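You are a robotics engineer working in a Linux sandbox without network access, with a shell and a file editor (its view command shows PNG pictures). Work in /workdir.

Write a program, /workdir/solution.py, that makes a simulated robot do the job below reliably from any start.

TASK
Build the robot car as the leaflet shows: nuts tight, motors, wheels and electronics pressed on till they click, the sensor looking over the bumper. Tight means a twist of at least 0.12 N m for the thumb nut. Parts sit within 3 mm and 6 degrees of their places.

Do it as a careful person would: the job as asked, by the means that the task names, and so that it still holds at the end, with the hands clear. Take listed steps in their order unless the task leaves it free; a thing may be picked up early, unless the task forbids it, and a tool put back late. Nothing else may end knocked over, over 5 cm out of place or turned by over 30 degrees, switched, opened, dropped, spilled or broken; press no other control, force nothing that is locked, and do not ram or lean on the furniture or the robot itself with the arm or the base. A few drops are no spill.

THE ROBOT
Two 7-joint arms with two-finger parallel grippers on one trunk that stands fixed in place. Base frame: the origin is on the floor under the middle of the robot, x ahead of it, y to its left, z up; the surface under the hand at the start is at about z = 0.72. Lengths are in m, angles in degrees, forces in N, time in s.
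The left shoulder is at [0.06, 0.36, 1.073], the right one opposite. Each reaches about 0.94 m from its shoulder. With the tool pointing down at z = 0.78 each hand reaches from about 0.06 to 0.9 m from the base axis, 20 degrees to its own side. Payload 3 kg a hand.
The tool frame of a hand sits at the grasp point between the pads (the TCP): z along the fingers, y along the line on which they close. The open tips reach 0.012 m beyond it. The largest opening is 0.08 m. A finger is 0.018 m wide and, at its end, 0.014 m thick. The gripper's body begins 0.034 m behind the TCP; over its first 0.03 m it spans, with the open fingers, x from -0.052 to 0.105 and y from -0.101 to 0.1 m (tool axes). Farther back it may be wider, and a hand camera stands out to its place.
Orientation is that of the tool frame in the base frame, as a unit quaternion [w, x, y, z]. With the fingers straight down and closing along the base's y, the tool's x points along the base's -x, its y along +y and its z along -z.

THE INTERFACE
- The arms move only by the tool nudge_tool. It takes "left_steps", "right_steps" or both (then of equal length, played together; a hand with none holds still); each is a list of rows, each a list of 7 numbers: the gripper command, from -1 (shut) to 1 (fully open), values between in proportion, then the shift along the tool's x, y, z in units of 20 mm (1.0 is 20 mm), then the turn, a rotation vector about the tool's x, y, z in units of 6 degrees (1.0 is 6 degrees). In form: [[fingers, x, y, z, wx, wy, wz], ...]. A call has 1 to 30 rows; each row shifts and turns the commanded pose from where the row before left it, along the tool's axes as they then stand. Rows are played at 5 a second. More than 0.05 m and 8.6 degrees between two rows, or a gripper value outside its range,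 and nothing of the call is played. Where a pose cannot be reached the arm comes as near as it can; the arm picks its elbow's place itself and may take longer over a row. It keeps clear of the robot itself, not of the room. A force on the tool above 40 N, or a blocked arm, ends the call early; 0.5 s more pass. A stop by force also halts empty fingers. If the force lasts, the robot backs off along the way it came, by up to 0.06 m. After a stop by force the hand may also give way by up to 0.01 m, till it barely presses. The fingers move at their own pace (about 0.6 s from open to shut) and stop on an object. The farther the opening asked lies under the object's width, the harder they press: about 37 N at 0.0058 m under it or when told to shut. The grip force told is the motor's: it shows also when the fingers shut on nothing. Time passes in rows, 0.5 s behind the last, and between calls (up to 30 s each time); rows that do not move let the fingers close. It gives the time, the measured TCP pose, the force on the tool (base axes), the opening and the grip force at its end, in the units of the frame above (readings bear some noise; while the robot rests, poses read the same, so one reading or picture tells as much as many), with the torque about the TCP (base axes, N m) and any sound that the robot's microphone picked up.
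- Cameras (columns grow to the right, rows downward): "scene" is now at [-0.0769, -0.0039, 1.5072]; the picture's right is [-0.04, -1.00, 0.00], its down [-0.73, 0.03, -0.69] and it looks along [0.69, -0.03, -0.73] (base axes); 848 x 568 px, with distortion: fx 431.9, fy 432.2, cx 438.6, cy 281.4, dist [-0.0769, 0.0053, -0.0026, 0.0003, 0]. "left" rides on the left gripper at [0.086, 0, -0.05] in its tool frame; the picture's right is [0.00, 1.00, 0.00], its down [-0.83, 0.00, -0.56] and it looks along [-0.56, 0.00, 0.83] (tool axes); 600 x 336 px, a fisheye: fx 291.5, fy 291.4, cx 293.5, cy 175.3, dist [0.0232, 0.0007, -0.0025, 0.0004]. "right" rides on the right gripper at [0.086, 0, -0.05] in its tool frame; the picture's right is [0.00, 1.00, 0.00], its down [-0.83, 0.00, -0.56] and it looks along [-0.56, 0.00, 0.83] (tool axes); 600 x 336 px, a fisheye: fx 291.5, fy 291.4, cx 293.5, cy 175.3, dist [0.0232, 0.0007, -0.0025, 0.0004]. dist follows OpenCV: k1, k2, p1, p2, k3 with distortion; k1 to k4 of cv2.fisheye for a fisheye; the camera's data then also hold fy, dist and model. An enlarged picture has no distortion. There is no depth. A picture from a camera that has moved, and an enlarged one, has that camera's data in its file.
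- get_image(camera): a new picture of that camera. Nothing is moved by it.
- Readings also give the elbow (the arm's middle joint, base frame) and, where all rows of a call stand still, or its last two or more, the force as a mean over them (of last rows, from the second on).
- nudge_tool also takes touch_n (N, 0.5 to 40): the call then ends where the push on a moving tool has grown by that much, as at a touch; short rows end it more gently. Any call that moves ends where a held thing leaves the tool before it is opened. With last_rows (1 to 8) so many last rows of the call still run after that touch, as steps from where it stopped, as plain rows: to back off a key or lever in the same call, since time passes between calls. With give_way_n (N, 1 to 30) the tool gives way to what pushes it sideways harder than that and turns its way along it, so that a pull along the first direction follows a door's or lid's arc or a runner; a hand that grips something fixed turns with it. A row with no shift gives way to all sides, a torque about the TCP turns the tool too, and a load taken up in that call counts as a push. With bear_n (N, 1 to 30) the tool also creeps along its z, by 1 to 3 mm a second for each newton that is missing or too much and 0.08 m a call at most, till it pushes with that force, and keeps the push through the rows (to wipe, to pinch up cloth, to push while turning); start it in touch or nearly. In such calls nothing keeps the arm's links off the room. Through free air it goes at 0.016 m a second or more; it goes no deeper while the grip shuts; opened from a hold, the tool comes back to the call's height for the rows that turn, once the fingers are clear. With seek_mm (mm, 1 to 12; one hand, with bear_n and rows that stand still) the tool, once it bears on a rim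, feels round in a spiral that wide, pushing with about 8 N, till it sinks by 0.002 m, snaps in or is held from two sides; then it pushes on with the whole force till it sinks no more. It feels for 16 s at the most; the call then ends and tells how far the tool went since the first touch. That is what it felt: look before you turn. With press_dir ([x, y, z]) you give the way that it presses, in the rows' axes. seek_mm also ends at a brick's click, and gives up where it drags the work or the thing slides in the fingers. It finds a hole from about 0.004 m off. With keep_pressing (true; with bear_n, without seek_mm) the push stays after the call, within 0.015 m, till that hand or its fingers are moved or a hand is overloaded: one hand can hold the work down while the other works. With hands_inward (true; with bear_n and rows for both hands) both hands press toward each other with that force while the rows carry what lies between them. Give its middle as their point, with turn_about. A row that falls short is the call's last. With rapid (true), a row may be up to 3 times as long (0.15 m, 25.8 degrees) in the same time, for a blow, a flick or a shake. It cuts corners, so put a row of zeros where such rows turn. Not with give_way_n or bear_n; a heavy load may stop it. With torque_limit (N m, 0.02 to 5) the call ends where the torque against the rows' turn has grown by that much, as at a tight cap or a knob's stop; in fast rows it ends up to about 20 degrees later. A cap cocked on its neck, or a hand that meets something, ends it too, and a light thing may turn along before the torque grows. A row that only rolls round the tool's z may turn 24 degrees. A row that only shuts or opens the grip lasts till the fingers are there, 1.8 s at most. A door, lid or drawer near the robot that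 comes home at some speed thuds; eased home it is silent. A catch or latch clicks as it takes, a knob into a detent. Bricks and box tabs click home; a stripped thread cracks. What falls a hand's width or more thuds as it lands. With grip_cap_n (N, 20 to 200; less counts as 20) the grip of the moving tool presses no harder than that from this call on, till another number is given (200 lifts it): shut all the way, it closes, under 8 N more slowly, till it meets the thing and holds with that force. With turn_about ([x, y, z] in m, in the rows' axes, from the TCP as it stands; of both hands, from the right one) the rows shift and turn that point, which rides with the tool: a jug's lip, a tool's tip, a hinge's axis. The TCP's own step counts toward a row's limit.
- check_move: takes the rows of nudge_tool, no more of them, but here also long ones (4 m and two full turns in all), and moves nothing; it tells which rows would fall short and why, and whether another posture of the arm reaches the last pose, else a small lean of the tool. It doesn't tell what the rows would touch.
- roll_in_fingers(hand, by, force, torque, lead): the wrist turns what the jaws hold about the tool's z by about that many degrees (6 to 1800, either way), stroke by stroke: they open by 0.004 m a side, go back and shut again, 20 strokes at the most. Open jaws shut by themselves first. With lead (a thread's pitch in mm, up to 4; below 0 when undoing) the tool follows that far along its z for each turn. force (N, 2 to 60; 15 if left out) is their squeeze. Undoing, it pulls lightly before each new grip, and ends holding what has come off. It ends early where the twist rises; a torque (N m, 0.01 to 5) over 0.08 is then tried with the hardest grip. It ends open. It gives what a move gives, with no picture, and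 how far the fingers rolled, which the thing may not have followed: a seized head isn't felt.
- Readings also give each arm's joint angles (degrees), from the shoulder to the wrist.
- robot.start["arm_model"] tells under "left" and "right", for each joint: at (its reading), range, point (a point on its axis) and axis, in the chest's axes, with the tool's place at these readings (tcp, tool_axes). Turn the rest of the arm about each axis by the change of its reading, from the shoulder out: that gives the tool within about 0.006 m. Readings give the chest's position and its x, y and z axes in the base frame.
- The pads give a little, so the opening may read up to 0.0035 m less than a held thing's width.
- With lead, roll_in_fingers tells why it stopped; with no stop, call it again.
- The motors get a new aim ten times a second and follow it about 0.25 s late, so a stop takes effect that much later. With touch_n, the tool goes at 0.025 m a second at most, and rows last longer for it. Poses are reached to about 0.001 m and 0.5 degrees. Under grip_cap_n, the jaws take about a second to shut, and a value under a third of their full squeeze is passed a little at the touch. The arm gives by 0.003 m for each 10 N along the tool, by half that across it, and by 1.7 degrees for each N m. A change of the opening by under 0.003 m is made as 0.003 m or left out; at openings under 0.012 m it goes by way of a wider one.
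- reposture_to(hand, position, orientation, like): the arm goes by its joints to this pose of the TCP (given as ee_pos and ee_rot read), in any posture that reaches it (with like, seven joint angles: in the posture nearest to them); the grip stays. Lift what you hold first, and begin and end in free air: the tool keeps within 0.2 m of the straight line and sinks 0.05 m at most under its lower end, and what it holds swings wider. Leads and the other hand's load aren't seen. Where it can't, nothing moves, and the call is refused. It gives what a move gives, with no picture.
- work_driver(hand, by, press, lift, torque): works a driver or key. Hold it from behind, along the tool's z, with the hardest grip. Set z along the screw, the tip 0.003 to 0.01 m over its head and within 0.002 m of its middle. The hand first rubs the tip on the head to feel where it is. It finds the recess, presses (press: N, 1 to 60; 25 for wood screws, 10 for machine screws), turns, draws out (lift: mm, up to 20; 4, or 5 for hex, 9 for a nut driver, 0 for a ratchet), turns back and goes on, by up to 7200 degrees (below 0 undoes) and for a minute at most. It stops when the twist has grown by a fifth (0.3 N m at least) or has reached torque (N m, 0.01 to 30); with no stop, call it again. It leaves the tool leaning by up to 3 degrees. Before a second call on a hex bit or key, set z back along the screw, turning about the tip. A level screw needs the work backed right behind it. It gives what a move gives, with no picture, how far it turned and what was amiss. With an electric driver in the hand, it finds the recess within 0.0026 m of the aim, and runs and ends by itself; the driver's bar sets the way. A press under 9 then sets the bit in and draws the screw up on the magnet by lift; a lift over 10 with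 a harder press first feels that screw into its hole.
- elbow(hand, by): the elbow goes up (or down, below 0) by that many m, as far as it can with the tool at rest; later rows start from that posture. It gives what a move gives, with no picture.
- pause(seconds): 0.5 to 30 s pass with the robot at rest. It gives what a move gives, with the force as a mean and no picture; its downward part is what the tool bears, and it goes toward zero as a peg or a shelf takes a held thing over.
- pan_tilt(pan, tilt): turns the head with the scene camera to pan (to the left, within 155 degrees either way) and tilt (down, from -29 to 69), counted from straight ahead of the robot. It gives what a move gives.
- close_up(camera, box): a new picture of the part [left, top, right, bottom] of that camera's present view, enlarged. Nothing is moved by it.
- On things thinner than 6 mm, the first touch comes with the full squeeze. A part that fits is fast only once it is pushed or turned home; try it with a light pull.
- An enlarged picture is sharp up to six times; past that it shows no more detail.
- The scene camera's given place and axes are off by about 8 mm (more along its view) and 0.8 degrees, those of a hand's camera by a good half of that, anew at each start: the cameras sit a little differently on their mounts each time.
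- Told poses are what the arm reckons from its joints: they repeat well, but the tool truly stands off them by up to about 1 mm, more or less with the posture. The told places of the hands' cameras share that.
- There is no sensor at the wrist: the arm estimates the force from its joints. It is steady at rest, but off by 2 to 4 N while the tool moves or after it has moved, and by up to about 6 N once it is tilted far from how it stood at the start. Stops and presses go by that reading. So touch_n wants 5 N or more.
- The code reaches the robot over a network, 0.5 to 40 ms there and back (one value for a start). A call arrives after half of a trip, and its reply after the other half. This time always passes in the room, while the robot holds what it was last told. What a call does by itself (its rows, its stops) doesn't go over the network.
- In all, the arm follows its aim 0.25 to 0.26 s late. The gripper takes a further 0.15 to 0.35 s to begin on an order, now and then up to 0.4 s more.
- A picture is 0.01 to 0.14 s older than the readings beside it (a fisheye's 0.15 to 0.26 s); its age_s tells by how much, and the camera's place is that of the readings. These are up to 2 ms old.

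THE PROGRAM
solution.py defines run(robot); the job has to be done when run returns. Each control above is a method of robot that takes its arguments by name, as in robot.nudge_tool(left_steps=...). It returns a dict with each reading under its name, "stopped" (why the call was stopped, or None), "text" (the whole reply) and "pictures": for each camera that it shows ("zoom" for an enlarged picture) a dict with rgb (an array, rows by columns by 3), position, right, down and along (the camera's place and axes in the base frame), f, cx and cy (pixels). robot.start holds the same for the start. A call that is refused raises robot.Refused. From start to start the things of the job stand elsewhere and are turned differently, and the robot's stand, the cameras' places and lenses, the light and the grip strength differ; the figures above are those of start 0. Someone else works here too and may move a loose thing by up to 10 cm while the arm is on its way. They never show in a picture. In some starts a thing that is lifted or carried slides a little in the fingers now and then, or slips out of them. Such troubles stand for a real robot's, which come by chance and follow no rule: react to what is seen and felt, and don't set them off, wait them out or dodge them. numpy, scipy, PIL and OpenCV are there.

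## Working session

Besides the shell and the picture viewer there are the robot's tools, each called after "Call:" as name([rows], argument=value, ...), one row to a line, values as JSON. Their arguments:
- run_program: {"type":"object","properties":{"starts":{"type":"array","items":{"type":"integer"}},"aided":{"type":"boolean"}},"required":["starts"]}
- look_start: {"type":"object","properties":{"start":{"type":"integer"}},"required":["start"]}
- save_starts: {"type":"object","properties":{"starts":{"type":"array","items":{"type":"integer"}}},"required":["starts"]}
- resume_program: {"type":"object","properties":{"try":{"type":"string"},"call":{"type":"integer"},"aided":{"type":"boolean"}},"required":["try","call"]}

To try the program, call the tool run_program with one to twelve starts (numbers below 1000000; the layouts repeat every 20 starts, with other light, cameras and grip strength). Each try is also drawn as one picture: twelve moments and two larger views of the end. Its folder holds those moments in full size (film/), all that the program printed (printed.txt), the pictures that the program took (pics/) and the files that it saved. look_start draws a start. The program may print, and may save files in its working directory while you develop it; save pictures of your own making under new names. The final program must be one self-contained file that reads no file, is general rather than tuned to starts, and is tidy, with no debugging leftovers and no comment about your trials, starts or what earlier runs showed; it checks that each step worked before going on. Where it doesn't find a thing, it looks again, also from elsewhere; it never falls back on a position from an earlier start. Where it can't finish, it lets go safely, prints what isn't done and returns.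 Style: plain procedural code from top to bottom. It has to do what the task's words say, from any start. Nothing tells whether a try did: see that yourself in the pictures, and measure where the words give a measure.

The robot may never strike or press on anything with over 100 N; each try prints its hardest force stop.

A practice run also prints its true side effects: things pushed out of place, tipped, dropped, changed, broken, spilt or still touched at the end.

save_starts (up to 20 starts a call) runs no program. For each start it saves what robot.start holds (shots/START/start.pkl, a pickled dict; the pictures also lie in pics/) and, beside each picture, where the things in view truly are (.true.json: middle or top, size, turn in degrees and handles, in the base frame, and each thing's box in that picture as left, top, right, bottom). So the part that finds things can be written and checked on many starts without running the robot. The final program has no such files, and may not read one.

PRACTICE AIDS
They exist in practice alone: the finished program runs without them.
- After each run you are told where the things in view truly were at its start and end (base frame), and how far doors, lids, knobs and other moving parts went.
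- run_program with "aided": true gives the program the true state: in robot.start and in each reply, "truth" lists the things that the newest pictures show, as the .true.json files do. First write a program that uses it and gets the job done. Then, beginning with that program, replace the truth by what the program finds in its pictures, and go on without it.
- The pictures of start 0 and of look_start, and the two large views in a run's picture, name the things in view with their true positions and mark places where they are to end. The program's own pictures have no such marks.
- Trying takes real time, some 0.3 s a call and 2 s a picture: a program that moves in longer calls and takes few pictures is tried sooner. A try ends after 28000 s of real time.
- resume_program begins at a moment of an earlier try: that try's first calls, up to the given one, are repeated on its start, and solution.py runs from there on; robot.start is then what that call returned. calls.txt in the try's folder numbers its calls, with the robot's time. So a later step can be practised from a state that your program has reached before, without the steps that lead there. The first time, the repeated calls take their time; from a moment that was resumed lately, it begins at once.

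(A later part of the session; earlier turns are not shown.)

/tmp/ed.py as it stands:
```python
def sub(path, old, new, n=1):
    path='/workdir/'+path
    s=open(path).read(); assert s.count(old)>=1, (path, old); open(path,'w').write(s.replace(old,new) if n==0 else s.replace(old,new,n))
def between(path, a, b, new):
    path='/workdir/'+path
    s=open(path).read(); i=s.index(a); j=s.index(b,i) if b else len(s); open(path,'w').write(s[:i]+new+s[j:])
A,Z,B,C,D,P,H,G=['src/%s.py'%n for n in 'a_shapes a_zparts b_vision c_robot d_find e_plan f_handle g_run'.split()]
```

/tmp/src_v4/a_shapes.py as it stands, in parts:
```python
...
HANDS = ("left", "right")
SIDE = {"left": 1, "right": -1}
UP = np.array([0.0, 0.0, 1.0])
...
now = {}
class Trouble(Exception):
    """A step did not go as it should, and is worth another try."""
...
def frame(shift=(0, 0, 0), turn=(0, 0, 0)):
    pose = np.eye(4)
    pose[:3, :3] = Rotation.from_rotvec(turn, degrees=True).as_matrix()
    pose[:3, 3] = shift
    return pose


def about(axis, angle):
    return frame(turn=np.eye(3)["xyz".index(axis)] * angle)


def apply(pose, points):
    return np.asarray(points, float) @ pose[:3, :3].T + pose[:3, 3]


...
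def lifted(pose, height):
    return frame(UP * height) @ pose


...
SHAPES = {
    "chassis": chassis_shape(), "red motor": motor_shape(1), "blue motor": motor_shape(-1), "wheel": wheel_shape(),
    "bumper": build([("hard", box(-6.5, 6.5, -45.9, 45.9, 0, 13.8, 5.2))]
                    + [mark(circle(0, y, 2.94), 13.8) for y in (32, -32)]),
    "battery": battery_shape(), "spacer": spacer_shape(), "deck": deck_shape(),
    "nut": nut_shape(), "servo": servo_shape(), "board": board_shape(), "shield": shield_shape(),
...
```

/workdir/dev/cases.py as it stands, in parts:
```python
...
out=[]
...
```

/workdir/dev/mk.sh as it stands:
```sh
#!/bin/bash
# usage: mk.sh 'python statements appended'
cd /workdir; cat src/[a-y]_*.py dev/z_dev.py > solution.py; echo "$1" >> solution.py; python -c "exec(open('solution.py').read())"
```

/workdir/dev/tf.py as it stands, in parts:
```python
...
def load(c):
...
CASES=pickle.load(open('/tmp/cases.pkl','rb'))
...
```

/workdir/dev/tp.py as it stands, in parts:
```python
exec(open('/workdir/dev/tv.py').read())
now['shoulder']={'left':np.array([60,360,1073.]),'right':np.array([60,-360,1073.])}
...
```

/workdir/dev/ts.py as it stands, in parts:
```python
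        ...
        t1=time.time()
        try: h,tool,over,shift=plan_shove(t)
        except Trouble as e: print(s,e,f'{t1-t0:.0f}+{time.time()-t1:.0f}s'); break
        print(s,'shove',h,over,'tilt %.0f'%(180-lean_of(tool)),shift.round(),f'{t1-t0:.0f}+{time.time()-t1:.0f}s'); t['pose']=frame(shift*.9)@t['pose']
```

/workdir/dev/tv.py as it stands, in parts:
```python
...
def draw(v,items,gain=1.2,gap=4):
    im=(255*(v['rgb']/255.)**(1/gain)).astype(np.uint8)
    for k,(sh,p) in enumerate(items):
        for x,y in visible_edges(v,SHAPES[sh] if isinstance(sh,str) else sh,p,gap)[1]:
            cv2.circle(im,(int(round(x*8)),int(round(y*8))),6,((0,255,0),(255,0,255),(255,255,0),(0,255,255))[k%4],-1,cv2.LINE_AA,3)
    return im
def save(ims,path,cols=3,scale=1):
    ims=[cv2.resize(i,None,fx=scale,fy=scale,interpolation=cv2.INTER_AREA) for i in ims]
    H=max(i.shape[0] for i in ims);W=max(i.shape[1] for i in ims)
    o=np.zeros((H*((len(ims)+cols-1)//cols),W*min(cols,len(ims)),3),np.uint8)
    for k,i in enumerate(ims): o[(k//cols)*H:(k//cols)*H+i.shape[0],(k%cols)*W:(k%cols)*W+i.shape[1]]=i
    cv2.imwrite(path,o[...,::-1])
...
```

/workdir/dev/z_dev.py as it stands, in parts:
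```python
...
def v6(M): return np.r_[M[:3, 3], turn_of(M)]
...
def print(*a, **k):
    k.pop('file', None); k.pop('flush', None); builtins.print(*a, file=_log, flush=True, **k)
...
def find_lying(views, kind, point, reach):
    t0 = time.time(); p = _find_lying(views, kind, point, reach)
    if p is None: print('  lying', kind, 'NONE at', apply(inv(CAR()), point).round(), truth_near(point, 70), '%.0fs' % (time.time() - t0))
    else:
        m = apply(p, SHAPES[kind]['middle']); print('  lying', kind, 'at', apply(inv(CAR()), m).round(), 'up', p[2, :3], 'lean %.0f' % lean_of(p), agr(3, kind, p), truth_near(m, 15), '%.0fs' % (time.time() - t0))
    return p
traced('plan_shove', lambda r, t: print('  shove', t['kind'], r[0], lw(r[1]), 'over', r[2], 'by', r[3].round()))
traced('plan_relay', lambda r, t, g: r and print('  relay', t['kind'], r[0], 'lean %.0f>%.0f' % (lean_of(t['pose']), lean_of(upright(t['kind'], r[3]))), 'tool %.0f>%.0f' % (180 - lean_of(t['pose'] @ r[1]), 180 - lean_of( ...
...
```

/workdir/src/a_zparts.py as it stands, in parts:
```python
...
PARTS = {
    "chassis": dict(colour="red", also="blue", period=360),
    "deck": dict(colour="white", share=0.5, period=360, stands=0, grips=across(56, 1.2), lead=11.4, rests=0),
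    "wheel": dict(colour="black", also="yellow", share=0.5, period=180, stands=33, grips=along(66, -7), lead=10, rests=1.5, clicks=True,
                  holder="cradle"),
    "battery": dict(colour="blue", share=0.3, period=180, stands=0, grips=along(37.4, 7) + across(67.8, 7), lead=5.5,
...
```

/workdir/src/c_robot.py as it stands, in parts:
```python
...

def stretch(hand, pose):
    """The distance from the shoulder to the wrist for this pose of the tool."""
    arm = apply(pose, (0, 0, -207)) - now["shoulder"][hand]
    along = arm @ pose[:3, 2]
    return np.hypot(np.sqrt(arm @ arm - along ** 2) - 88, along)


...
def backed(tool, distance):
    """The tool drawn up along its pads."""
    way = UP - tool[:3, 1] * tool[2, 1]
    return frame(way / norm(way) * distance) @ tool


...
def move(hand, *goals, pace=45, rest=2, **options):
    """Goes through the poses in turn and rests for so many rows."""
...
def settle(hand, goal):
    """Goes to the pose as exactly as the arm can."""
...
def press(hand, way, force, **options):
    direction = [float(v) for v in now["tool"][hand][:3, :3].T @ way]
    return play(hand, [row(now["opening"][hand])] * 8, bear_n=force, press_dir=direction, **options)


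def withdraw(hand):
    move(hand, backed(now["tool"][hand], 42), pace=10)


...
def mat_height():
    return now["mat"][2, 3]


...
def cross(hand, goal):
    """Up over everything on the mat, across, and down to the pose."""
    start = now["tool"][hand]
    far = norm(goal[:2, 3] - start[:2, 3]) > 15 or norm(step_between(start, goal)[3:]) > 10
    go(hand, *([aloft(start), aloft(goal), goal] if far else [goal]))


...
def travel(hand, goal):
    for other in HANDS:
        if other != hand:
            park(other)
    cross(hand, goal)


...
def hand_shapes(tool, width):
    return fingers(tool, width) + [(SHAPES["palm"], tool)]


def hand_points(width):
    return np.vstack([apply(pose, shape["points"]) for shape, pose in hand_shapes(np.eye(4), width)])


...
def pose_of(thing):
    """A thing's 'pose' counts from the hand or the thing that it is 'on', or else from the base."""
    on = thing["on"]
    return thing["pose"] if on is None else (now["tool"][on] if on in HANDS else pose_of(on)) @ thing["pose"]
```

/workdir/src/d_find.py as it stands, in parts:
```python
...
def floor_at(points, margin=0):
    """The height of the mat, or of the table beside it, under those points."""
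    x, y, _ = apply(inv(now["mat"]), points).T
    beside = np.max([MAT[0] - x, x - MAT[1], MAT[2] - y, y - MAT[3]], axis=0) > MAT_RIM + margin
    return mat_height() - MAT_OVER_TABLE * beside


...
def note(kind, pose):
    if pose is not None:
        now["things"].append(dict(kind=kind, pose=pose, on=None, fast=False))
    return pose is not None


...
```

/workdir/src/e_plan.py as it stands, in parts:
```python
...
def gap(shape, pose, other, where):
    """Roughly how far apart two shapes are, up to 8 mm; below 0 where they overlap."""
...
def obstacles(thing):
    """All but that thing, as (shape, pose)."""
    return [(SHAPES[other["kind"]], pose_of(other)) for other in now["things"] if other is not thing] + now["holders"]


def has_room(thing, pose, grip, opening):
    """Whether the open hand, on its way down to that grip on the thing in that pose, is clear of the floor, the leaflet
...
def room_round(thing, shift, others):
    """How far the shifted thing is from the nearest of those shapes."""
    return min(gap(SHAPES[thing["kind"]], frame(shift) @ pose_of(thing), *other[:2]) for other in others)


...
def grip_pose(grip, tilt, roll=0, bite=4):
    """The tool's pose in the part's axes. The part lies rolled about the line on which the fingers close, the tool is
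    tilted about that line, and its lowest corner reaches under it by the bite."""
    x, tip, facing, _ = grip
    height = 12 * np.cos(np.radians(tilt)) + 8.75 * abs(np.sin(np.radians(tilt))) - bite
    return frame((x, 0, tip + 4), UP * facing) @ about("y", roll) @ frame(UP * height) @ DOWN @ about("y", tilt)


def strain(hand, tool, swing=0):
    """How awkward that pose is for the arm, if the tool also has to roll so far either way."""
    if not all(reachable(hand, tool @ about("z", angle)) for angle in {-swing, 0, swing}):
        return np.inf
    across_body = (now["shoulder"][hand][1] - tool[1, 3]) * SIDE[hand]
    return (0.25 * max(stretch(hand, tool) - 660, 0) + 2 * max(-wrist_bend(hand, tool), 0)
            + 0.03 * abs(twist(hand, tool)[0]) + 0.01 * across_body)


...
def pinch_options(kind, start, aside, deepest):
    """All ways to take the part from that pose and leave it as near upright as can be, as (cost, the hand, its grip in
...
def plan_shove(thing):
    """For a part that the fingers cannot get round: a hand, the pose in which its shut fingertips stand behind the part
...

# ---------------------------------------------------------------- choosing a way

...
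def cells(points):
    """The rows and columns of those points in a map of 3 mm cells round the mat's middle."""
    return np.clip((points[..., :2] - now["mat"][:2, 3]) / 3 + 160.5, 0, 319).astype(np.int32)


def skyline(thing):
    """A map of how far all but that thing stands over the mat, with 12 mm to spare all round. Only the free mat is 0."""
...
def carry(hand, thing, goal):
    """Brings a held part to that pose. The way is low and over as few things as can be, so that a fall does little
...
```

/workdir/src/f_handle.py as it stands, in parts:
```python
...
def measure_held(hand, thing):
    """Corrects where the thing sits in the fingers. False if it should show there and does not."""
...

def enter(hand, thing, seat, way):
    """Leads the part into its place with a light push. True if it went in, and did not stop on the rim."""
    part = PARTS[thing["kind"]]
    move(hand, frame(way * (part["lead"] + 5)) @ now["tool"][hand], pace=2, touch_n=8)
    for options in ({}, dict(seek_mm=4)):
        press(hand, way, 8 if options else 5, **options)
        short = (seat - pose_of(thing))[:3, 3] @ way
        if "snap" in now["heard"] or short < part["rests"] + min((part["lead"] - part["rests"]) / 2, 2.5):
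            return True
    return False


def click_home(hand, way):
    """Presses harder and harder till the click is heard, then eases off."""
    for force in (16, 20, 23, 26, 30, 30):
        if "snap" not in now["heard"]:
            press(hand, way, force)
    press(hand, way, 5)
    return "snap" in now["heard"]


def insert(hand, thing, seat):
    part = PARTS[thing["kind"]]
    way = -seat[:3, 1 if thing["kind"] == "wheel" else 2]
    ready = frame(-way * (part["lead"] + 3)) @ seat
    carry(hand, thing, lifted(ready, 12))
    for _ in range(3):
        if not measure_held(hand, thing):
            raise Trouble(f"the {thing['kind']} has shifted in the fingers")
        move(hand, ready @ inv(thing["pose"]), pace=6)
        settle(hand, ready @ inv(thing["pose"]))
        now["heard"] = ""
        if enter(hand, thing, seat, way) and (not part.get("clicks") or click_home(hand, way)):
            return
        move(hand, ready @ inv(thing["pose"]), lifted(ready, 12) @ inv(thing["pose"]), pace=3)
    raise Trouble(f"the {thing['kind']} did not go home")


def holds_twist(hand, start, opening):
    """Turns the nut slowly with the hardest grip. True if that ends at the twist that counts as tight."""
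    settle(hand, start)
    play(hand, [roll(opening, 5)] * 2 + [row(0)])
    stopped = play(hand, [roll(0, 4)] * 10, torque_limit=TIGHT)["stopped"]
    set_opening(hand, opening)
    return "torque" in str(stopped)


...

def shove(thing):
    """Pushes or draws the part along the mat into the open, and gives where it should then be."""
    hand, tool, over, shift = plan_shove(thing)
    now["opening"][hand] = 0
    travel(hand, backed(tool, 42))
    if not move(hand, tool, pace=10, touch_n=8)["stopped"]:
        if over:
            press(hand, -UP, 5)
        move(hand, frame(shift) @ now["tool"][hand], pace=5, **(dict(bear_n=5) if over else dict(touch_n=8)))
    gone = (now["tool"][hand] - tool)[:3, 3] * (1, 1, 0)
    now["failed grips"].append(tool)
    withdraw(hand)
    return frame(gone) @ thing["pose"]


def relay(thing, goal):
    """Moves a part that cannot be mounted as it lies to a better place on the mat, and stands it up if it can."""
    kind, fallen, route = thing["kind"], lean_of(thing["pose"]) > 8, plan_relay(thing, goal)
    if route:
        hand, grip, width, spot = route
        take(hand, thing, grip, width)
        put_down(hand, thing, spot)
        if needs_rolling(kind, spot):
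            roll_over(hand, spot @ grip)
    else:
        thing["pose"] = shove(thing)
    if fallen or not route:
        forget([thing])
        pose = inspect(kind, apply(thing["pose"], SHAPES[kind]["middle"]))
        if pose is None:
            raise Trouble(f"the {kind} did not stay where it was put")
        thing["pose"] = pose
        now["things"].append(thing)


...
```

```bash
cd /workdir; cat > /tmp/e.py <<'E'
exec(open('/tmp/ed.py').read())
between(H,'def enter(','def click_home(','''def enter(hand, thing, seat, way):
    """Leads the part into its place with a light push, and feels round if it stops on the rim. True if it went in.
    A wheel is not felt in, since that could lift the car."""
    part = PARTS[thing["kind"]]
    move(hand, frame(way * (part["lead"] + 5)) @ now["tool"][hand], pace=2, touch_n=8)
    for options in [{}] + [dict(seek_mm=4)] * (thing["kind"] != "wheel"):
        press(hand, way, 8 if options else 5, **options)
        miss = (seat - pose_of(thing))[:3, 3]
        deep = miss @ way < part["rests"] + min((part["lead"] - part["rests"]) / 2, 2.5)
        if "snap" in now["heard"] or (deep and norm(np.cross(miss, way)) < 4):
            return True
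    return False


''')
between(H,'def insert(','def holds_twist(','''def insert(hand, thing, seat):
    """Brings the held part onto its seat. After a miss it aims a little to one side."""
    part = PARTS[thing["kind"]]
    way = -seat[:3, 1 if thing["kind"] == "wheel" else 2]
    ready, sides = frame(-way * (part["lead"] + 3)) @ seat, (seat[:3, 0], np.cross(way, seat[:3, 0]))
    carry(hand, thing, lifted(ready, 12))
    for aside in [np.zeros(3)] + [side * distance for distance in (1.2, -1.2) for side in sides]:
        if not measure_held(hand, thing):
            raise Trouble(f"the {thing['kind']} has shifted in the fingers")
        aim = frame(aside) @ ready @ inv(thing["pose"])
        move(hand, aim, pace=6)
        settle(hand, aim)
        now["heard"] = ""
        if enter(hand, thing, seat, way) and (not part.get("clicks") or click_home(hand, way)):
            return
        back = frame(way * ((aim - now["tool"][hand])[:3, 3] @ way)) @ now["tool"][hand]
        move(hand, back, lifted(aim, 12), pace=3)
    raise Trouble(f"the {thing['kind']} did not go home")


''')
sub(P,'''    across_body = (now["shoulder"][hand][1] - tool[1, 3]) * SIDE[hand]
''','''    across_body = (now["shoulder"][hand] - wrist_of(tool))[1] * SIDE[hand]
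''')
sub(P,'''+ 0.01 * across_body)''','''+ 0.01 * across_body + 0.5 * max(across_body - 560, 0))''')
sub(C,'''def stretch(hand, pose):
    """The distance from the shoulder to the wrist for this pose of the tool."""
    arm = apply(pose, (0, 0, -207)) - now["shoulder"][hand]''','''def wrist_of(tool):
    return apply(tool, (0, 0, -207))


def stretch(hand, pose):
    """The distance from the shoulder to the wrist for this pose of the tool."""
    arm = wrist_of(pose) - now["shoulder"][hand]''')
s=open('/workdir/'+C).read().replace('apply(pose, (0, 0, -207))','wrist_of(pose)'); open('/workdir/'+C,'w').write(s)
sub(H,'''        move(hand, frame(shift) @ now["tool"][hand], pace=5, **(dict(bear_n=5) if over else dict(touch_n=8)))
''','''        move(hand, frame(shift) @ now["tool"][hand], pace=5, touch_n=9)
''')
E
python /tmp/e.py; grep -n "207" src/*.py; python dev/tp.py > /tmp/tp_new.txt 2>&1; diff /tmp/tp_after.txt /tmp/tp_new.txt | cut -c1-260 | head -20
dev/mk.sh 'LAST=0; VERBOSE=2
def plan_shove(thing):
    points = apply(thing["pose"], SHAPES[thing["kind"]]["points"]); foot = points.mean(0)
    top = np.r_[foot[:2], points[norm((points - foot)[:, :2], axis=1) < 20, 2].max()]
    tool = frame(top) @ grip_pose((0, 2, 0, 0), 0)
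    return min(HANDS, key=lambda h: strain(h, tool)), tool, 1, np.array(DEV["way"], float)
def EXTRA():
    now["failed grips"] = []
    for kind, way in (("bumper", (0,-25,0)), ("servo", (0,35,0)), ("sensor", (0,35,0)), ("shield", (0,35,0)), ("nut", (35,0,0)), ("red motor", (0,-30,0)), ("board", (0, 30, 0))):
        t = loose(kind)[0]; DEV["way"] = way; was = t["pose"]; print("DRAG", kind); at = shove(t); forget([t]); p = inspect(kind, at[:3,3])
        if p is not None: print("  MOVED", step_between(was, p)); note(kind, p)
'
```

```text
src/c_robot.py:23:    return apply(tool, (0, 0, -207))
1,2c1,2
< (531, -60) red:r90 blu:r90/5 whe:l-90 whe:r-90 bum:l-90 bat:l-90 spa:l-75 spa:l-75 spa:l-90 spa:l-75 dec:r-0 nut:r120 nut:r60 nut:r90 nut:r75 ser:l-0 boa:r-0 shi:r-0 sen:l180 4s
< (531, 40) red:l-90/5 blu:l-90 whe:l-90 whe:r-90 bum:l-90 bat:l-90 spa:l-75 spa:l-60 spa:l-75 spa:l-60 dec:r-0 nut:l-60 nut:l-120 nut:l-75 nut:r90 ser:l-0 boa:r-0 shi:r-0 sen:l180 3s
---
> (531, -60) red:r90 blu:r90/5 whe:l-90 whe:r-90 bum:l-90 bat:l-90 spa:l-75 spa:l-75 spa:l-90 spa:l-75 dec:r-0 nut:r120 nut:r60 nut:r90 nut:r75 ser:l-0 boa:r-0 shi:r-0 sen:l180 2s
> (531, 40) red:l-90/5 blu:l-90 whe:l-90 whe:r-90 bum:l-90 bat:l-90 spa:l-75 spa:l-60 spa:l-75 spa:l-60 dec:r-0 nut:l-60 nut:l-120 nut:l-75 nut:r90 ser:l-0 boa:r-0 shi:r-0 sen:l180 2s
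5,12c5,12
< (631, -110) red:l-90/5 blu:r90/5 whe:l-90 whe:r-90 bum:l-90 bat:l-90 spa:r75 spa:r75 spa:r90 spa:r90 dec:r-0 nut:r120 nut:r60 nut:r90 nut:r60 ser:l-0 boa:r-0 shi:r-0 sen:r-0 3s
< (631, -60) red:l-90/5 blu:r90/5 whe:l-90 whe:r-90 bum:l-90 bat:l-90 spa:r90 spa:r90 spa:l-75 spa:l-75 dec:r-0 nut:r120 nut:r60 nut:r90 nut:r75 ser:l-0 boa:r-0 shi:r-0 sen:l180 4s
< (631, -10) red:l-90/5 blu:r90/5 whe:l-90 whe:r-90 bum:l-90 bat:l-90 spa:l-75 spa:l-60 spa:l-75 spa:l-60 dec:r-0 nut:l-60 nut:r60 nut:l-75 nut:r75 ser:l-0 boa:r-0 shi:r-0 sen:l180 4s
< (681, -160) red:r90/-10 blu:r90/5 whe:l-90 whe:r-90 bum:r90 bat:r90 spa:r75 spa:r75 spa:r75 spa:r75 dec:r-0 nut:r30 nut:r60 nut:r90 nut:r60 ser:r-0 boa:r-0 shi:r-0 sen:r-0 3s
< (681, -60) red:l-90/5 blu:r90/5 whe:l-90 whe:r-90 bum:l-90 bat:l-90 spa:r75 spa:r60/-5 spa:l-75 spa:l-75 dec:r-0 nut:r120 nut:r60 nut:r90 nut:r75 ser:l-0 boa:r-0 shi:r-0 sen:l180 5s
< (681, -10) red:l-90/5 blu:r90/5 whe:l-90 whe:r-90 bum:l-90 bat:l-90 spa:l-60 spa:l-60/-5 spa:l-75 spa:l-60 dec:r-0 nut:l-60 nut:r60 nut:l-75 nut:r75 ser:l-0 boa:r-0 shi:r-0 sen:l180 4s
< (681, 40) red:l-90/5 blu:r90/5 whe:l-90 whe:r-90 bum:l-90 bat:l-90 spa:l-60 spa:l-60 spa:l-60 spa:l-60 dec:r-0 nut:l-60 nut:l-120 nut:l-75 nut:l-90 ser:l-0 boa:r-0 shi:l-0 sen:l180 4s
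< (731, -110) red:RELAY(l lean0>0 tool15>15 fall0 at[ 30 160]) r90/10 blu:r90/5 whe:l-90/-10 whe:r-90 bum:r90 bat:l-90 spa:r75 spa:r45/-15 spa:r75 spa:r75 dec:r-0 nut:r30 nut:r60 nut:r90 nut:r60 ser:l-0 boa:r-0 shi:r-0 sen:r-0 5s
---
> (631, -110) red:l-90/5 blu:r90/5 whe:l-90 whe:r-90 bum:l-90 bat:l-90 spa:r75 spa:r75 spa:r90 spa:r90 dec:r-0 nut:r120 nut:r60 nut:r90 nut:r60 ser:l-0 boa:r-0 shi:r-0 sen:r-0 2s
> (631, -60) red:l-90/5 blu:r90/5 whe:l-90 whe:r-90 bum:l-90 bat:l-90 spa:r90 spa:r90 spa:l-75 spa:l-75 dec:r-0 nut:r120 nut:r60 nut:r90 nut:r75 ser:l-0 boa:r-0 shi:r-0 sen:l180 2s
> (631, -10) red:l-90/5 blu:r90/5 whe:l-90 whe:r-90 bum:l-90 bat:l-90 spa:l-75 spa:l-60 spa:l-75 spa:l-60 dec:r-0 nut:l-60 nut:r60 nut:l-75 nut:r75 ser:l-0 boa:r-0 shi:r-0 sen:l180 2s
> (681, -160) red:r90/-10 blu:r90/5 whe:l-90 whe:r-90 bum:r90 bat:r90 spa:r75 spa:r75 spa:r75 spa:r75 dec:r-0 nut:r30 nut:r60 nut:r90 nut:r60 ser:r-0 boa:r-0 shi:r-0 sen:r-0 2s
```

Call:
run_program(starts=[78])

```text
start 78: the program ran to its end; ended at 389 s after 122 calls; force stops 1, the hardest at 40 N; side effects: none; picture: runs/040_start78/film.png
truly, at the start (base frame, m): battery pack middle [0.572, 0.245, 0.749], turned -90.0 degrees; bumper bar middle [0.427, 0.215, 0.747], turned -90.0 degrees; upper deck middle [0.495, -0.278, 0.749], turned -90.0 degrees; deck spacer middle [0.572, 0.165, 0.753], turned -90.0 degrees; deck spacer middle [0.542, 0.12, 0.753], turned -90.0 degrees; deck spacer middle [0.512, 0.165, 0.753], turned -90.0 degrees; deck spacer middle [0.482, 0.12, 0.753], turned -90.0 degrees; red banded motor middle [0.662, 0.175, 0.751], turned -90.0 degrees; car wheel middle [0.661, 0.258, 0.773], turned -180.0 degrees; blue banded motor middle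 [0.662, -0.195, 0.751], turned -90.0 degrees; car wheel middle [0.661, -0.278, 0.773], turned 0.0 degrees; thumb nut middle [0.435, 0.068, 0.745], turned -90.0 degrees; thumb nut middle [0.435, 0.016, 0.745], turned -90.0 degrees; thumb nut middle [0.435, -0.036, 0.745], turned -90.0 degrees; thumb nut middle [0.435, -0.088, 0.745], turned -90.0 degrees; control board middle [0.552, -0.18, 0.752], turned -90.0 degrees
truly, at the end (base frame, m): battery pack middle [0.572, 0.245, 0.749], turned -90.0 degrees; bumper bar middle [0.426, 0.213, 0.747], turned -90.0 degrees; upper deck middle [0.495, -0.278, 0.749], turned -90.0 degrees; deck spacer middle [0.572, 0.165, 0.753], turned -90.0 degrees; deck spacer middle [0.542, 0.12, 0.753], turned -90.0 degrees; deck spacer middle [0.512, 0.165, 0.753], turned -90.0 degrees; deck spacer middle [0.482, 0.12, 0.753], turned -90.0 degrees; red banded motor middle [0.662, 0.173, 0.751], turned -89.0 degrees; car wheel middle [0.661, 0.258, 0.773], turned 180.0 degrees; blue banded motor middle [0.662, -0.195, 0.751], turned -90.0 degrees; car wheel middle [0.661, -0.278, 0.773], turned 0.0 degrees; thumb nut middle [0.435, 0.068, 0.745], turned -90.0 degrees; thumb nut middle [0.436, 0.016, 0.745], turned -90.0 degrees; thumb nut middle [0.435, -0.036, 0.745], turned -90.0 degrees; thumb nut middle [0.435, -0.088, 0.745], turned -90.0 degrees; control board middle [0.552, -0.159, 0.752], turned -90.0 degrees
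```

```bash
cd /workdir; sed 's/ [0-9]*s$//' /tmp/tp_after.txt > /tmp/a; sed 's/ [0-9]*s$//' /tmp/tp_new.txt > /tmp/b; diff /tmp/a /tmp/b | cut -c1-260; sed -n '/DRAG/,$p' runs/040_start78/log.txt | grep -E "DRAG|MOVED|touch_n|bear_n|Trace|Error" | sed 's/ M\[[^]]*\]//' | cut -c1-200
```

```text
12c12
< (731, -110) red:RELAY(l lean0>0 tool15>15 fall0 at[ 30 160]) r90/10 blu:r90/5 whe:l-90/-10 whe:r-90 bum:r90 bat:l-90 spa:r75 spa:r45/-15 spa:r75 spa:r75 dec:r-0 nut:r30 nut:r60 nut:r90 nut:r60 ser:l-0 boa:r-0 shi:r-0 sen:r-0
---
> (731, -110) red:RELAY(l lean0>0 tool15>15 fall0 at[ 30 160]) r90/10 blu:r-90 whe:l-90/-10 whe:r-90 bum:r90 bat:l-90 spa:r75 spa:r45/-15 spa:r75 spa:r75 dec:r-0 nut:r30 nut:r60 nut:r90 nut:r60 ser:l-0 boa:r-0 shi:r-0 sen:r-0
DRAG bumper
   #43 nudge {'touch_n': 8} [-153.82  225.1    -0.1 ] F[-0.2 -0.6  0.4] w0.0 g27.0 
   #44 nudge {'bear_n': 5} [-153.52  224.9    -2.5 ] F[-1.2  1.   3.9] w0.0 g26.5 
   #45 nudge {'touch_n': 9} [-154.12  217.6    -2.6 ] F[-0.3  0.4 -0.1] w0.0 g26.7 stopped in row 4: the force on the tool passed its limit at 40 N (the readings are from after the stop); the commande
  MOVED [ 0.34 -2.34  0.05  0.01  0.01  0.11]
DRAG servo
   #54 nudge {'touch_n': 8} [-82.29 284.47  18.2 ] F[-2.3  0.4  0.9] w0.0 g26.9 
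   #55 nudge {'bear_n': 5} [-82.29 284.67  14.9 ] F[-1.2 -0.3  3.9] w0.0 g26.3 
   #56 nudge {'touch_n': 9} [-82.98 319.97  13.4 ] F[-0.8 -0.6 -1.7] w0.0 g26.6 
  MOVED [  0.07   4.57   6.38 -91.15  -0.85   1.48]
DRAG sensor
   #65 nudge {'touch_n': 8} [-86.32 228.47  15.5 ] F[ 0.5 -0.2 -0.3] w0.0 g26.8 
   #66 nudge {'bear_n': 5} [-86.32 228.67  12.4 ] F[-2.3  1.   4.4] w0.0 g26.4 
   #67 nudge {'touch_n': 9} [-86.81 242.27  12.5 ] F[-1.2  0.1  2.5] w0.0 g26.1 stopped in row 5: touch
  MOVED [ 1.13 -0.35  0.01 -0.01 -0.01 -0.18]
DRAG shield
   #77 nudge {'touch_n': 8} [-134.79 -169.91    5.5 ] F[ 0.2 -0.   1.7] w0.0 g26.7 
   #78 nudge {'bear_n': 5} [-134.79 -169.81    2.9 ] F[ 0.  -0.6  3.6] w0.0 g26.4 
   #79 nudge {'touch_n': 9} [-134.59 -168.71    2.7 ] F[0.  2.  4.6] w0.0 g26.6 stopped in row 2: touch
  MOVED [-1.17  0.23  0.02  0.   -0.01  0.07]
DRAG nut
   #90 nudge {'touch_n': 8} [-144.7    25.59   -3.6 ] F[-0.8  0.   0.1] w0.0 g26.6 
   #91 nudge {'bear_n': 5} [-145.2    25.69   -5.7 ] F[-0.7  1.6  4.5] w0.0 g27.0 
   #92 nudge {'touch_n': 9} [-142.1    25.59   -5.7 ] F[0.8 2.9 2.9] w0.0 g26.4 stopped in row 3: touch
  MOVED [  1.24  -1.31   0.05   0.02  -0.01 137.19]
DRAG red motor
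   #101 nudge {'touch_n': 8} [ 75.57 189.1    7.9 ] F[-1.5  0.1 -0.1] w0.0 g26.6 
   #102 nudge {'bear_n': 5} [ 75.57 189.     5.7 ] F[-4.1  0.8  4.3] w0.0 g26.7 
   #103 nudge {'touch_n': 9} [ 76.07 185.7    6.  ] F[-1.1 -2.1  1.5] w0.0 g26.4 stopped in row 3: touch
  MOVED [ 0.91 -2.02  0.02 -0.01 -0.02  0.52]
DRAG board
   #113 nudge {'touch_n': 8} [ -27.79 -169.86    2.8 ] F[0.  0.5 2.2] w0.0 g26.8 
   #114 nudge {'bear_n': 5} [ -27.59 -169.96   -2.5 ] F[0.2 0.8 2.4] w0.0 g26.5 
   #115 nudge {'touch_n': 9} [ -27.67 -139.96   -2.3 ] F[-0.6 -1.  -0.1] w0.0 g26.4 
  MOVED [ -0.39  19.19  -0.58 -16.34  -0.18   0.09]
```

```bash
cd /workdir; cat > /tmp/e.py <<'E'
exec(open('/tmp/ed.py').read())
between(P,'def plan_shove(','# ---------------------------------------------------------------- choosing a way','''def plan_shove(thing):
    """For a part that the fingers cannot get round: a hand, the pose in which its shut fingertips stand behind the
    part, and the shift by which they push it to a roomier place."""
    pose, others, crowding = thing["pose"], obstacles(thing), cv2.GaussianBlur(skyline(thing), (0, 0), 15)
    points, shares = apply(pose, SHAPES[thing["kind"]]["points"]), np.linspace(0, 1, 8)
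    foot, least = np.r_[points[:, :2].mean(0), points[:, 2].min()], min(room_round(thing, 0, others), 2) - 0.7
    tips, options = (2, 0.75 * np.ptp(points[:, 2])), []
    for angle, distance in itertools.product(range(0, 360, 15), (35, 60, 85)):
        way = about("z", angle)[:3, 0]
        shift, behind = way * distance, frame(foot + way * (((points - foot) @ way).min() - 19), UP * angle)
        gain = crowding[tuple(cells(foot))] - crowding[tuple(cells(foot + shift))]
        if (gain > 1 and floor_at(points + shift, -10).min() == mat_height()
                and all(room_round(thing, shift * share, others) > least for share in shares)):
            for hand, tip, facing, tilt in itertools.product(HANDS, tips, range(0, 360, 90), range(-40, 41, 20)):
                tool = behind @ grip_pose((0, tip, facing, 0), tilt)
                cost = max(strain(hand, tool), strain(hand, frame(shift) @ tool)) + abs(tilt) / 4 + distance / 10
                options.append((cost + 2 * tip - 3 * gain, hand, tool, shift))
    for cost, hand, tool, shift in sorted(options, key=lambda option: option[0]):
        if cost < np.inf and all(has_room(thing, frame(shift * share) @ pose, inv(pose) @ tool, 0) for share in shares):
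            return hand, tool, shift
    raise Trouble(f"no hand can bring the {thing['kind']} to its place")


''')
between(H,'def shove(','def relay(','''def shove(thing):
    """Pushes the part along the mat into the open, and gives where it should then be."""
    hand, tool, shift = plan_shove(thing)
    now["opening"][hand] = 0
    now["failed grips"].append(tool)
    travel(hand, backed(tool, 42))
    if not move(hand, tool, pace=10, touch_n=8)["stopped"]:
        move(hand, frame(shift) @ tool, pace=5, touch_n=8)
    gone = (now["tool"][hand] - tool)[:3, 3] * (1, 1, 0)
    withdraw(hand)
    return frame(gone) @ thing["pose"]


''')
sub(P,'''    across_body = (now["shoulder"][hand] - wrist_of(tool))[1] * SIDE[hand]
''','''    tip_across, wrist_across = ((now["shoulder"][hand] - at)[1] * SIDE[hand] for at in (tool[:3, 3], wrist_of(tool)))
''')
sub(P,'''+ 0.01 * across_body + 0.5 * max(across_body - 560, 0))''','''+ 0.01 * tip_across + 0.5 * max(wrist_across - 560, 0))''')
E
python /tmp/e.py; sed -i "s/'over', r\[2\], 'by', r\[3\].round()/'by', r[2].round()/" dev/z_dev.py; sed -i "s/h,tool,over,shift=plan_shove/h,tool,shift=plan_shove/; s/'shove',h,over,/'shove',h,/" dev/ts.py
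(python dev/ts.py '038.73.0250|038.73.0526|038.78.0590|038.78.0681' > /tmp/o1.txt 2>&1 & python dev/tp.py > /tmp/tp_new.txt 2>&1; wait); cat /tmp/o1.txt;  sed 's/ [0-9]*s$//' /tmp/tp_new.txt > /tmp/b; diff /tmp/a /tmp/b | cut -c1-260; sed -n 206,219p runs/039_start73/log.txt | cut -c1-150; ls runs/039_start73/ov | grep _16.jpg | head -20 | tr '\n' ' '
```

```text
038.73.0250 bumper at [-106.   24.  -28.    0.    0.    2.] shove right tilt 20 [ 9. 34.  0.] 1+4s
038.73.0250 bumper at [-98.  55. -28.   0.   0.   2.] relay right lean 0 1s
038.73.0250 bumper at [  81. -189.  -28.    0.    0.   31.] direct
038.73.0526 servo at [-50.  74. -24. -11. -65. 148.] no hand can bring the servo to its place 1+2s
038.78.0590 board at [   4. -119.  -28.    0.    0.    0.] shove right tilt 20 [ 82. -22.   0.] 4+1s
038.78.0590 board at [  78. -138.  -28.    0.    0.    0.] direct
038.78.0681 sensor at [-64. 100. -28.   0.   0.  -1.] shove left tilt 20 [-60.   0.   0.] 3+1s
038.78.0681 sensor at [-118.  100.  -28.    0.    0.   -1.] direct
  parts shield [-129 -170    0]; sensor [-86 231  90]; nut [-146  -26    0]; nut [-146   78    0]; nut [-146   26    0]; nut [-146  -78    0]; board [
  lying board at [ -19. -151.  -16.] up [ 0.   -0.3   0.96] lean 17 [0.68, 0.71, 0.72] [('control board', [1.0, 0.0, -0.0], 17)] 21s
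  shove board right facing 90 tilt 0 at [ 664. -162.  777.] over 1 by [85.  0.  0.]
   #514 nudge {'touch_n': 8} [ -15.8  -151.93    7.8 ] F[ 2.   0.1 -0.8] M[-0.06, 0.24, 0.25] w0.0 g27.2 
   #515 nudge {'bear_n': 5} [ -14.5  -151.92   -3.  ] F[1.6 0.  2.1] M[-0.06, 0.07, 0.18] w0.0 g27.4 
   #516 nudge {'bear_n': 5} [ -13.2  -151.22   -3.2 ] F[ 0.5 -0.1  0.9] M[0.0, 0.07, -0.02] w10.1 g0.3 stopped in row 3: the force on the tool passed 
  lying board at [ -16. -151.  -16.] up [-0.03 -0.26  0.96] lean 15 [0.72, 0.75, 0.73] [('control board', [1.0, 0.0, -0.0], 15)] 20s
  shove board right facing -90 tilt 0 at [ 667. -161.  776.] over 1 by [85.  0.  0.]
   #526 nudge {'touch_n': 8} [ -14.1  -151.42    7.9 ] F[-0.3  0.2 -0.5] M[-0.07, -0.08, 0.23] w0.0 g27.1 
   #527 nudge {'bear_n': 5} [ -13.7  -151.72   -3.6 ] F[-0.3 -0.8  2.1] M[0.03, -0.03, 0.25] w0.0 g27.4 
   #528 nudge {'bear_n': 5} [ -10.3  -150.92   -4.1 ] F[ 0.2 -0.7  1.4] M[0.0, -0.15, 0.05] w0.6 g0.1 stopped in row 3: the force on the tool passed i
  lying board at [ -14. -151.  -16.] up [-0.04 -0.24  0.97] lean 14 [0.71, 0.72, 0.71] [('control board', [1.0, 1.0, 0.0], 14)] 18s
  relay board right lean 14>0 tool 15>7 w 47.5 to [ -44. -240.  -28.]
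  measure board [ 0.38  0.72  0.88 -0.02  0.3  -0.2 ] [0.71, 0.54]
0491_r_16.jpg 0493_r_16.jpg 0495_r_16.jpg 0497_r_16.jpg 0500_r_16.jpg 0504_s_16.jpg 0505_s_16.jpg 0506_s_16.jpg 0508_r_16.jpg 0510_r_16.jpg 0512_r_16.jpg 0519_r_16.jpg 0521_r_16.jpg 0523_r_16.jpg 0531_r_16.jpg 0533_r_16.jpg 0535_r_16.jpg 0537_r_16.jpg 0539_r_16.jpg 0542_r_16.jpg 
```

```bash
cd /workdir; python dev/cases.py | tail -3; cat > /tmp/t3.py <<'E'
exec(open('/workdir/dev/tf.py').read().split("if __name__")[0])
c=next(c for c in CASES if c['name']==sys.argv[1]); kind,V,point=load(c); now['failed grips']=[]
cache=f"/tmp/pose_{c['name']}.pkl"
if not os.path.exists(cache): pickle.dump(find_lying(V,kind,point,50+SHAPES[kind]['radius']/2),open(cache,'wb'))
note(kind,pickle.load(open(cache,'rb'))); t=now['things'][-1]; car=now['things'][0]['pose']; print(v6(inv(car)@t['pose']))
def why(thing,pose,grip,opening):
    tool=pose@grip; pts=apply(tool,hand_points(opening)); out=[('floor',(pts[:,2]-floor_at(pts,3)).min())]
    for d in range(0,45,9):
        for i,piece in enumerate(hand_shapes(backed(tool,d),opening)):
            for o in obstacles(thing)+[(SHAPES[thing['kind']],pose)]: out.append((f"{d} {'ffp'[i]} {next((k for k,s in SHAPES.items() if s is o[0]),'holder')}",gap(*piece,*o)))
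    return [(k,round(float(g),1)) for k,g in sorted(out,key=lambda f:f[1])[:2]]
for aside,deep in itertools.product((0,.55,-.55),(4,1)):
    R=[(why(t,t['pose'],grip,width+10),round(cost),width,(inv(car)@t['pose']@grip)[:3,2].round(2)) for cost,hand,grip,width,end in pinch_options(kind,t['pose'],aside,deep) if cost<1e9 and hand=='right']
    print(aside,deep,len(R),*sorted(R,key=lambda r:-r[0][0][1])[:2])
save([cv2.resize(draw(v,[(kind,t['pose'])]),(420,420),interpolation=cv2.INTER_AREA) for v in V],'/tmp/s.png',3)
E
python /tmp/t3.py 039.73.0508
```

```text
/workdir/runs/039_start78 17 17
/workdir/runs/040_start78 7 0
88
[ -17.87 -154.21  -20.99  -16.63   -0.28   -0.09]
0 4 76 ([('0 p wheel', -5.4), ('9 p wheel', -5.3)], 26, 47.5, array([ 0.17, -0.28, -0.94])) ([('0 p wheel', -5.4), ('9 p wheel', -5.3)], 28, 47.5, array([ 0.17, -0.28, -0.94]))
0 1 76 ([('0 p chassis', -3.8), ('0 p wheel', -2.4)], 29, 47.5, array([ 0.26, -0.28, -0.93])) ([('0 p chassis', -3.8), ('0 p wheel', -2.4)], 31, 47.5, array([ 0.26, -0.28, -0.93]))
0.55 4 76 ([('floor', -3.4), ('0 p chassis', -3.0)], 25, 47.5, array([-0.09, -0.28, -0.95])) ([('floor', -3.4), ('0 p chassis', -1.9)], 22, 47.5, array([-0.  , -0.29, -0.96]))
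0.55 1 76 ([('0 p chassis', -1.0), ('floor', -0.5)], 22, 47.5, array([-0.  , -0.29, -0.96])) ([('0 p chassis', -1.6), ('floor', -0.5)], 25, 47.5, array([-0.09, -0.28, -0.95]))
-0.55 4 76 ([('floor', -3.4), ('0 p chassis', -3.0)], 23, 47.5, array([ 0.09, -0.29, -0.95])) ([('floor', -3.4), ('0 p chassis', -1.9)], 20, 47.5, array([-0.  , -0.29, -0.96]))
-0.55 1 76 ([('0 p chassis', -1.0), ('floor', -0.5)], 20, 47.5, array([-0.  , -0.29, -0.96])) ([('0 p chassis', -1.6), ('floor', -0.5)], 26, 47.5, array([ 0.17, -0.28, -0.94]))
```

View /tmp/s.png

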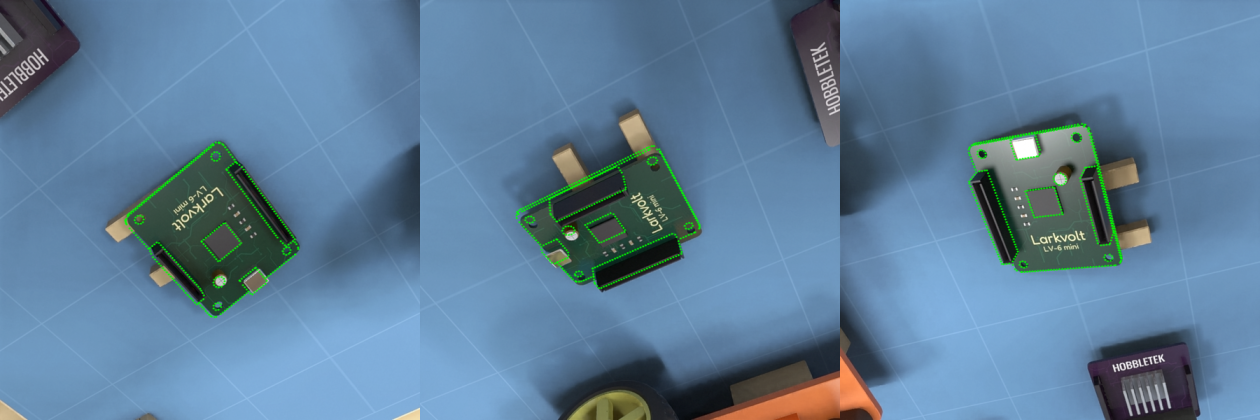

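```bash
cd /workdir; cat > /tmp/e.py <<'E'
exec(open('/tmp/ed.py').read())
sub(P,'''        gain = crowding[tuple(cells(foot))] - crowding[tuple(cells(foot + shift))]
        if (gain > 1 and floor_at(points + shift, -10).min() == mat_height()
                and all(room_round(thing, shift * share, others) > least for share in shares)):
''','''        on_mat = floor_at(points + shift, -10).min() == mat_height()
        if on_mat and all(room_round(thing, shift * share, others) > least for share in shares):
''')
sub(P,"cost + 2 * tip - 3 * gain,","cost + 2 * tip + 3 * crowding[tuple(cells(foot + shift))],")
E
python /tmp/e.py; (python dev/ts.py '039.73.0508' > /tmp/o1.txt 2>&1 & python dev/ts.py '038.73.0526|038.73.0250' > /tmp/o2.txt 2>&1; wait); cat /tmp/o1.txt /tmp/o2.txt
```

```text
039.73.0508 board at [ -18. -154.  -21.  -17.   -0.   -0.] shove right tilt 0 [-35.   0.   0.] 1+9s
039.73.0508 board at [ -49. -154.  -21.  -17.   -0.   -0.] shove right tilt 0 [35.  0.  0.] 1+4s
039.73.0508 board at [ -18. -154.  -21.  -17.   -0.   -0.] shove right tilt 0 [-35.   0.   0.] 1+9s
039.73.0508 board at [ -49. -154.  -21.  -17.   -0.   -0.] shove right tilt 0 [35.  0.  0.] 1+4s
039.73.0508 board at [ -18. -154.  -21.  -17.   -0.   -0.] shove right tilt 0 [-35.   0.   0.] 1+8s
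038.73.0250 bumper at [-106.   24.  -28.    0.    0.    2.] shove right tilt 20 [ 9. 34.  0.] 1+4s
038.73.0250 bumper at [-98.  55. -28.   0.   0.   2.] relay right lean 0 1s
038.73.0250 bumper at [  81. -189.  -28.    0.    0.   31.] direct
038.73.0526 servo at [-50.  74. -24. -11. -65. 148.] no hand can bring the servo to its place 1+3s
```

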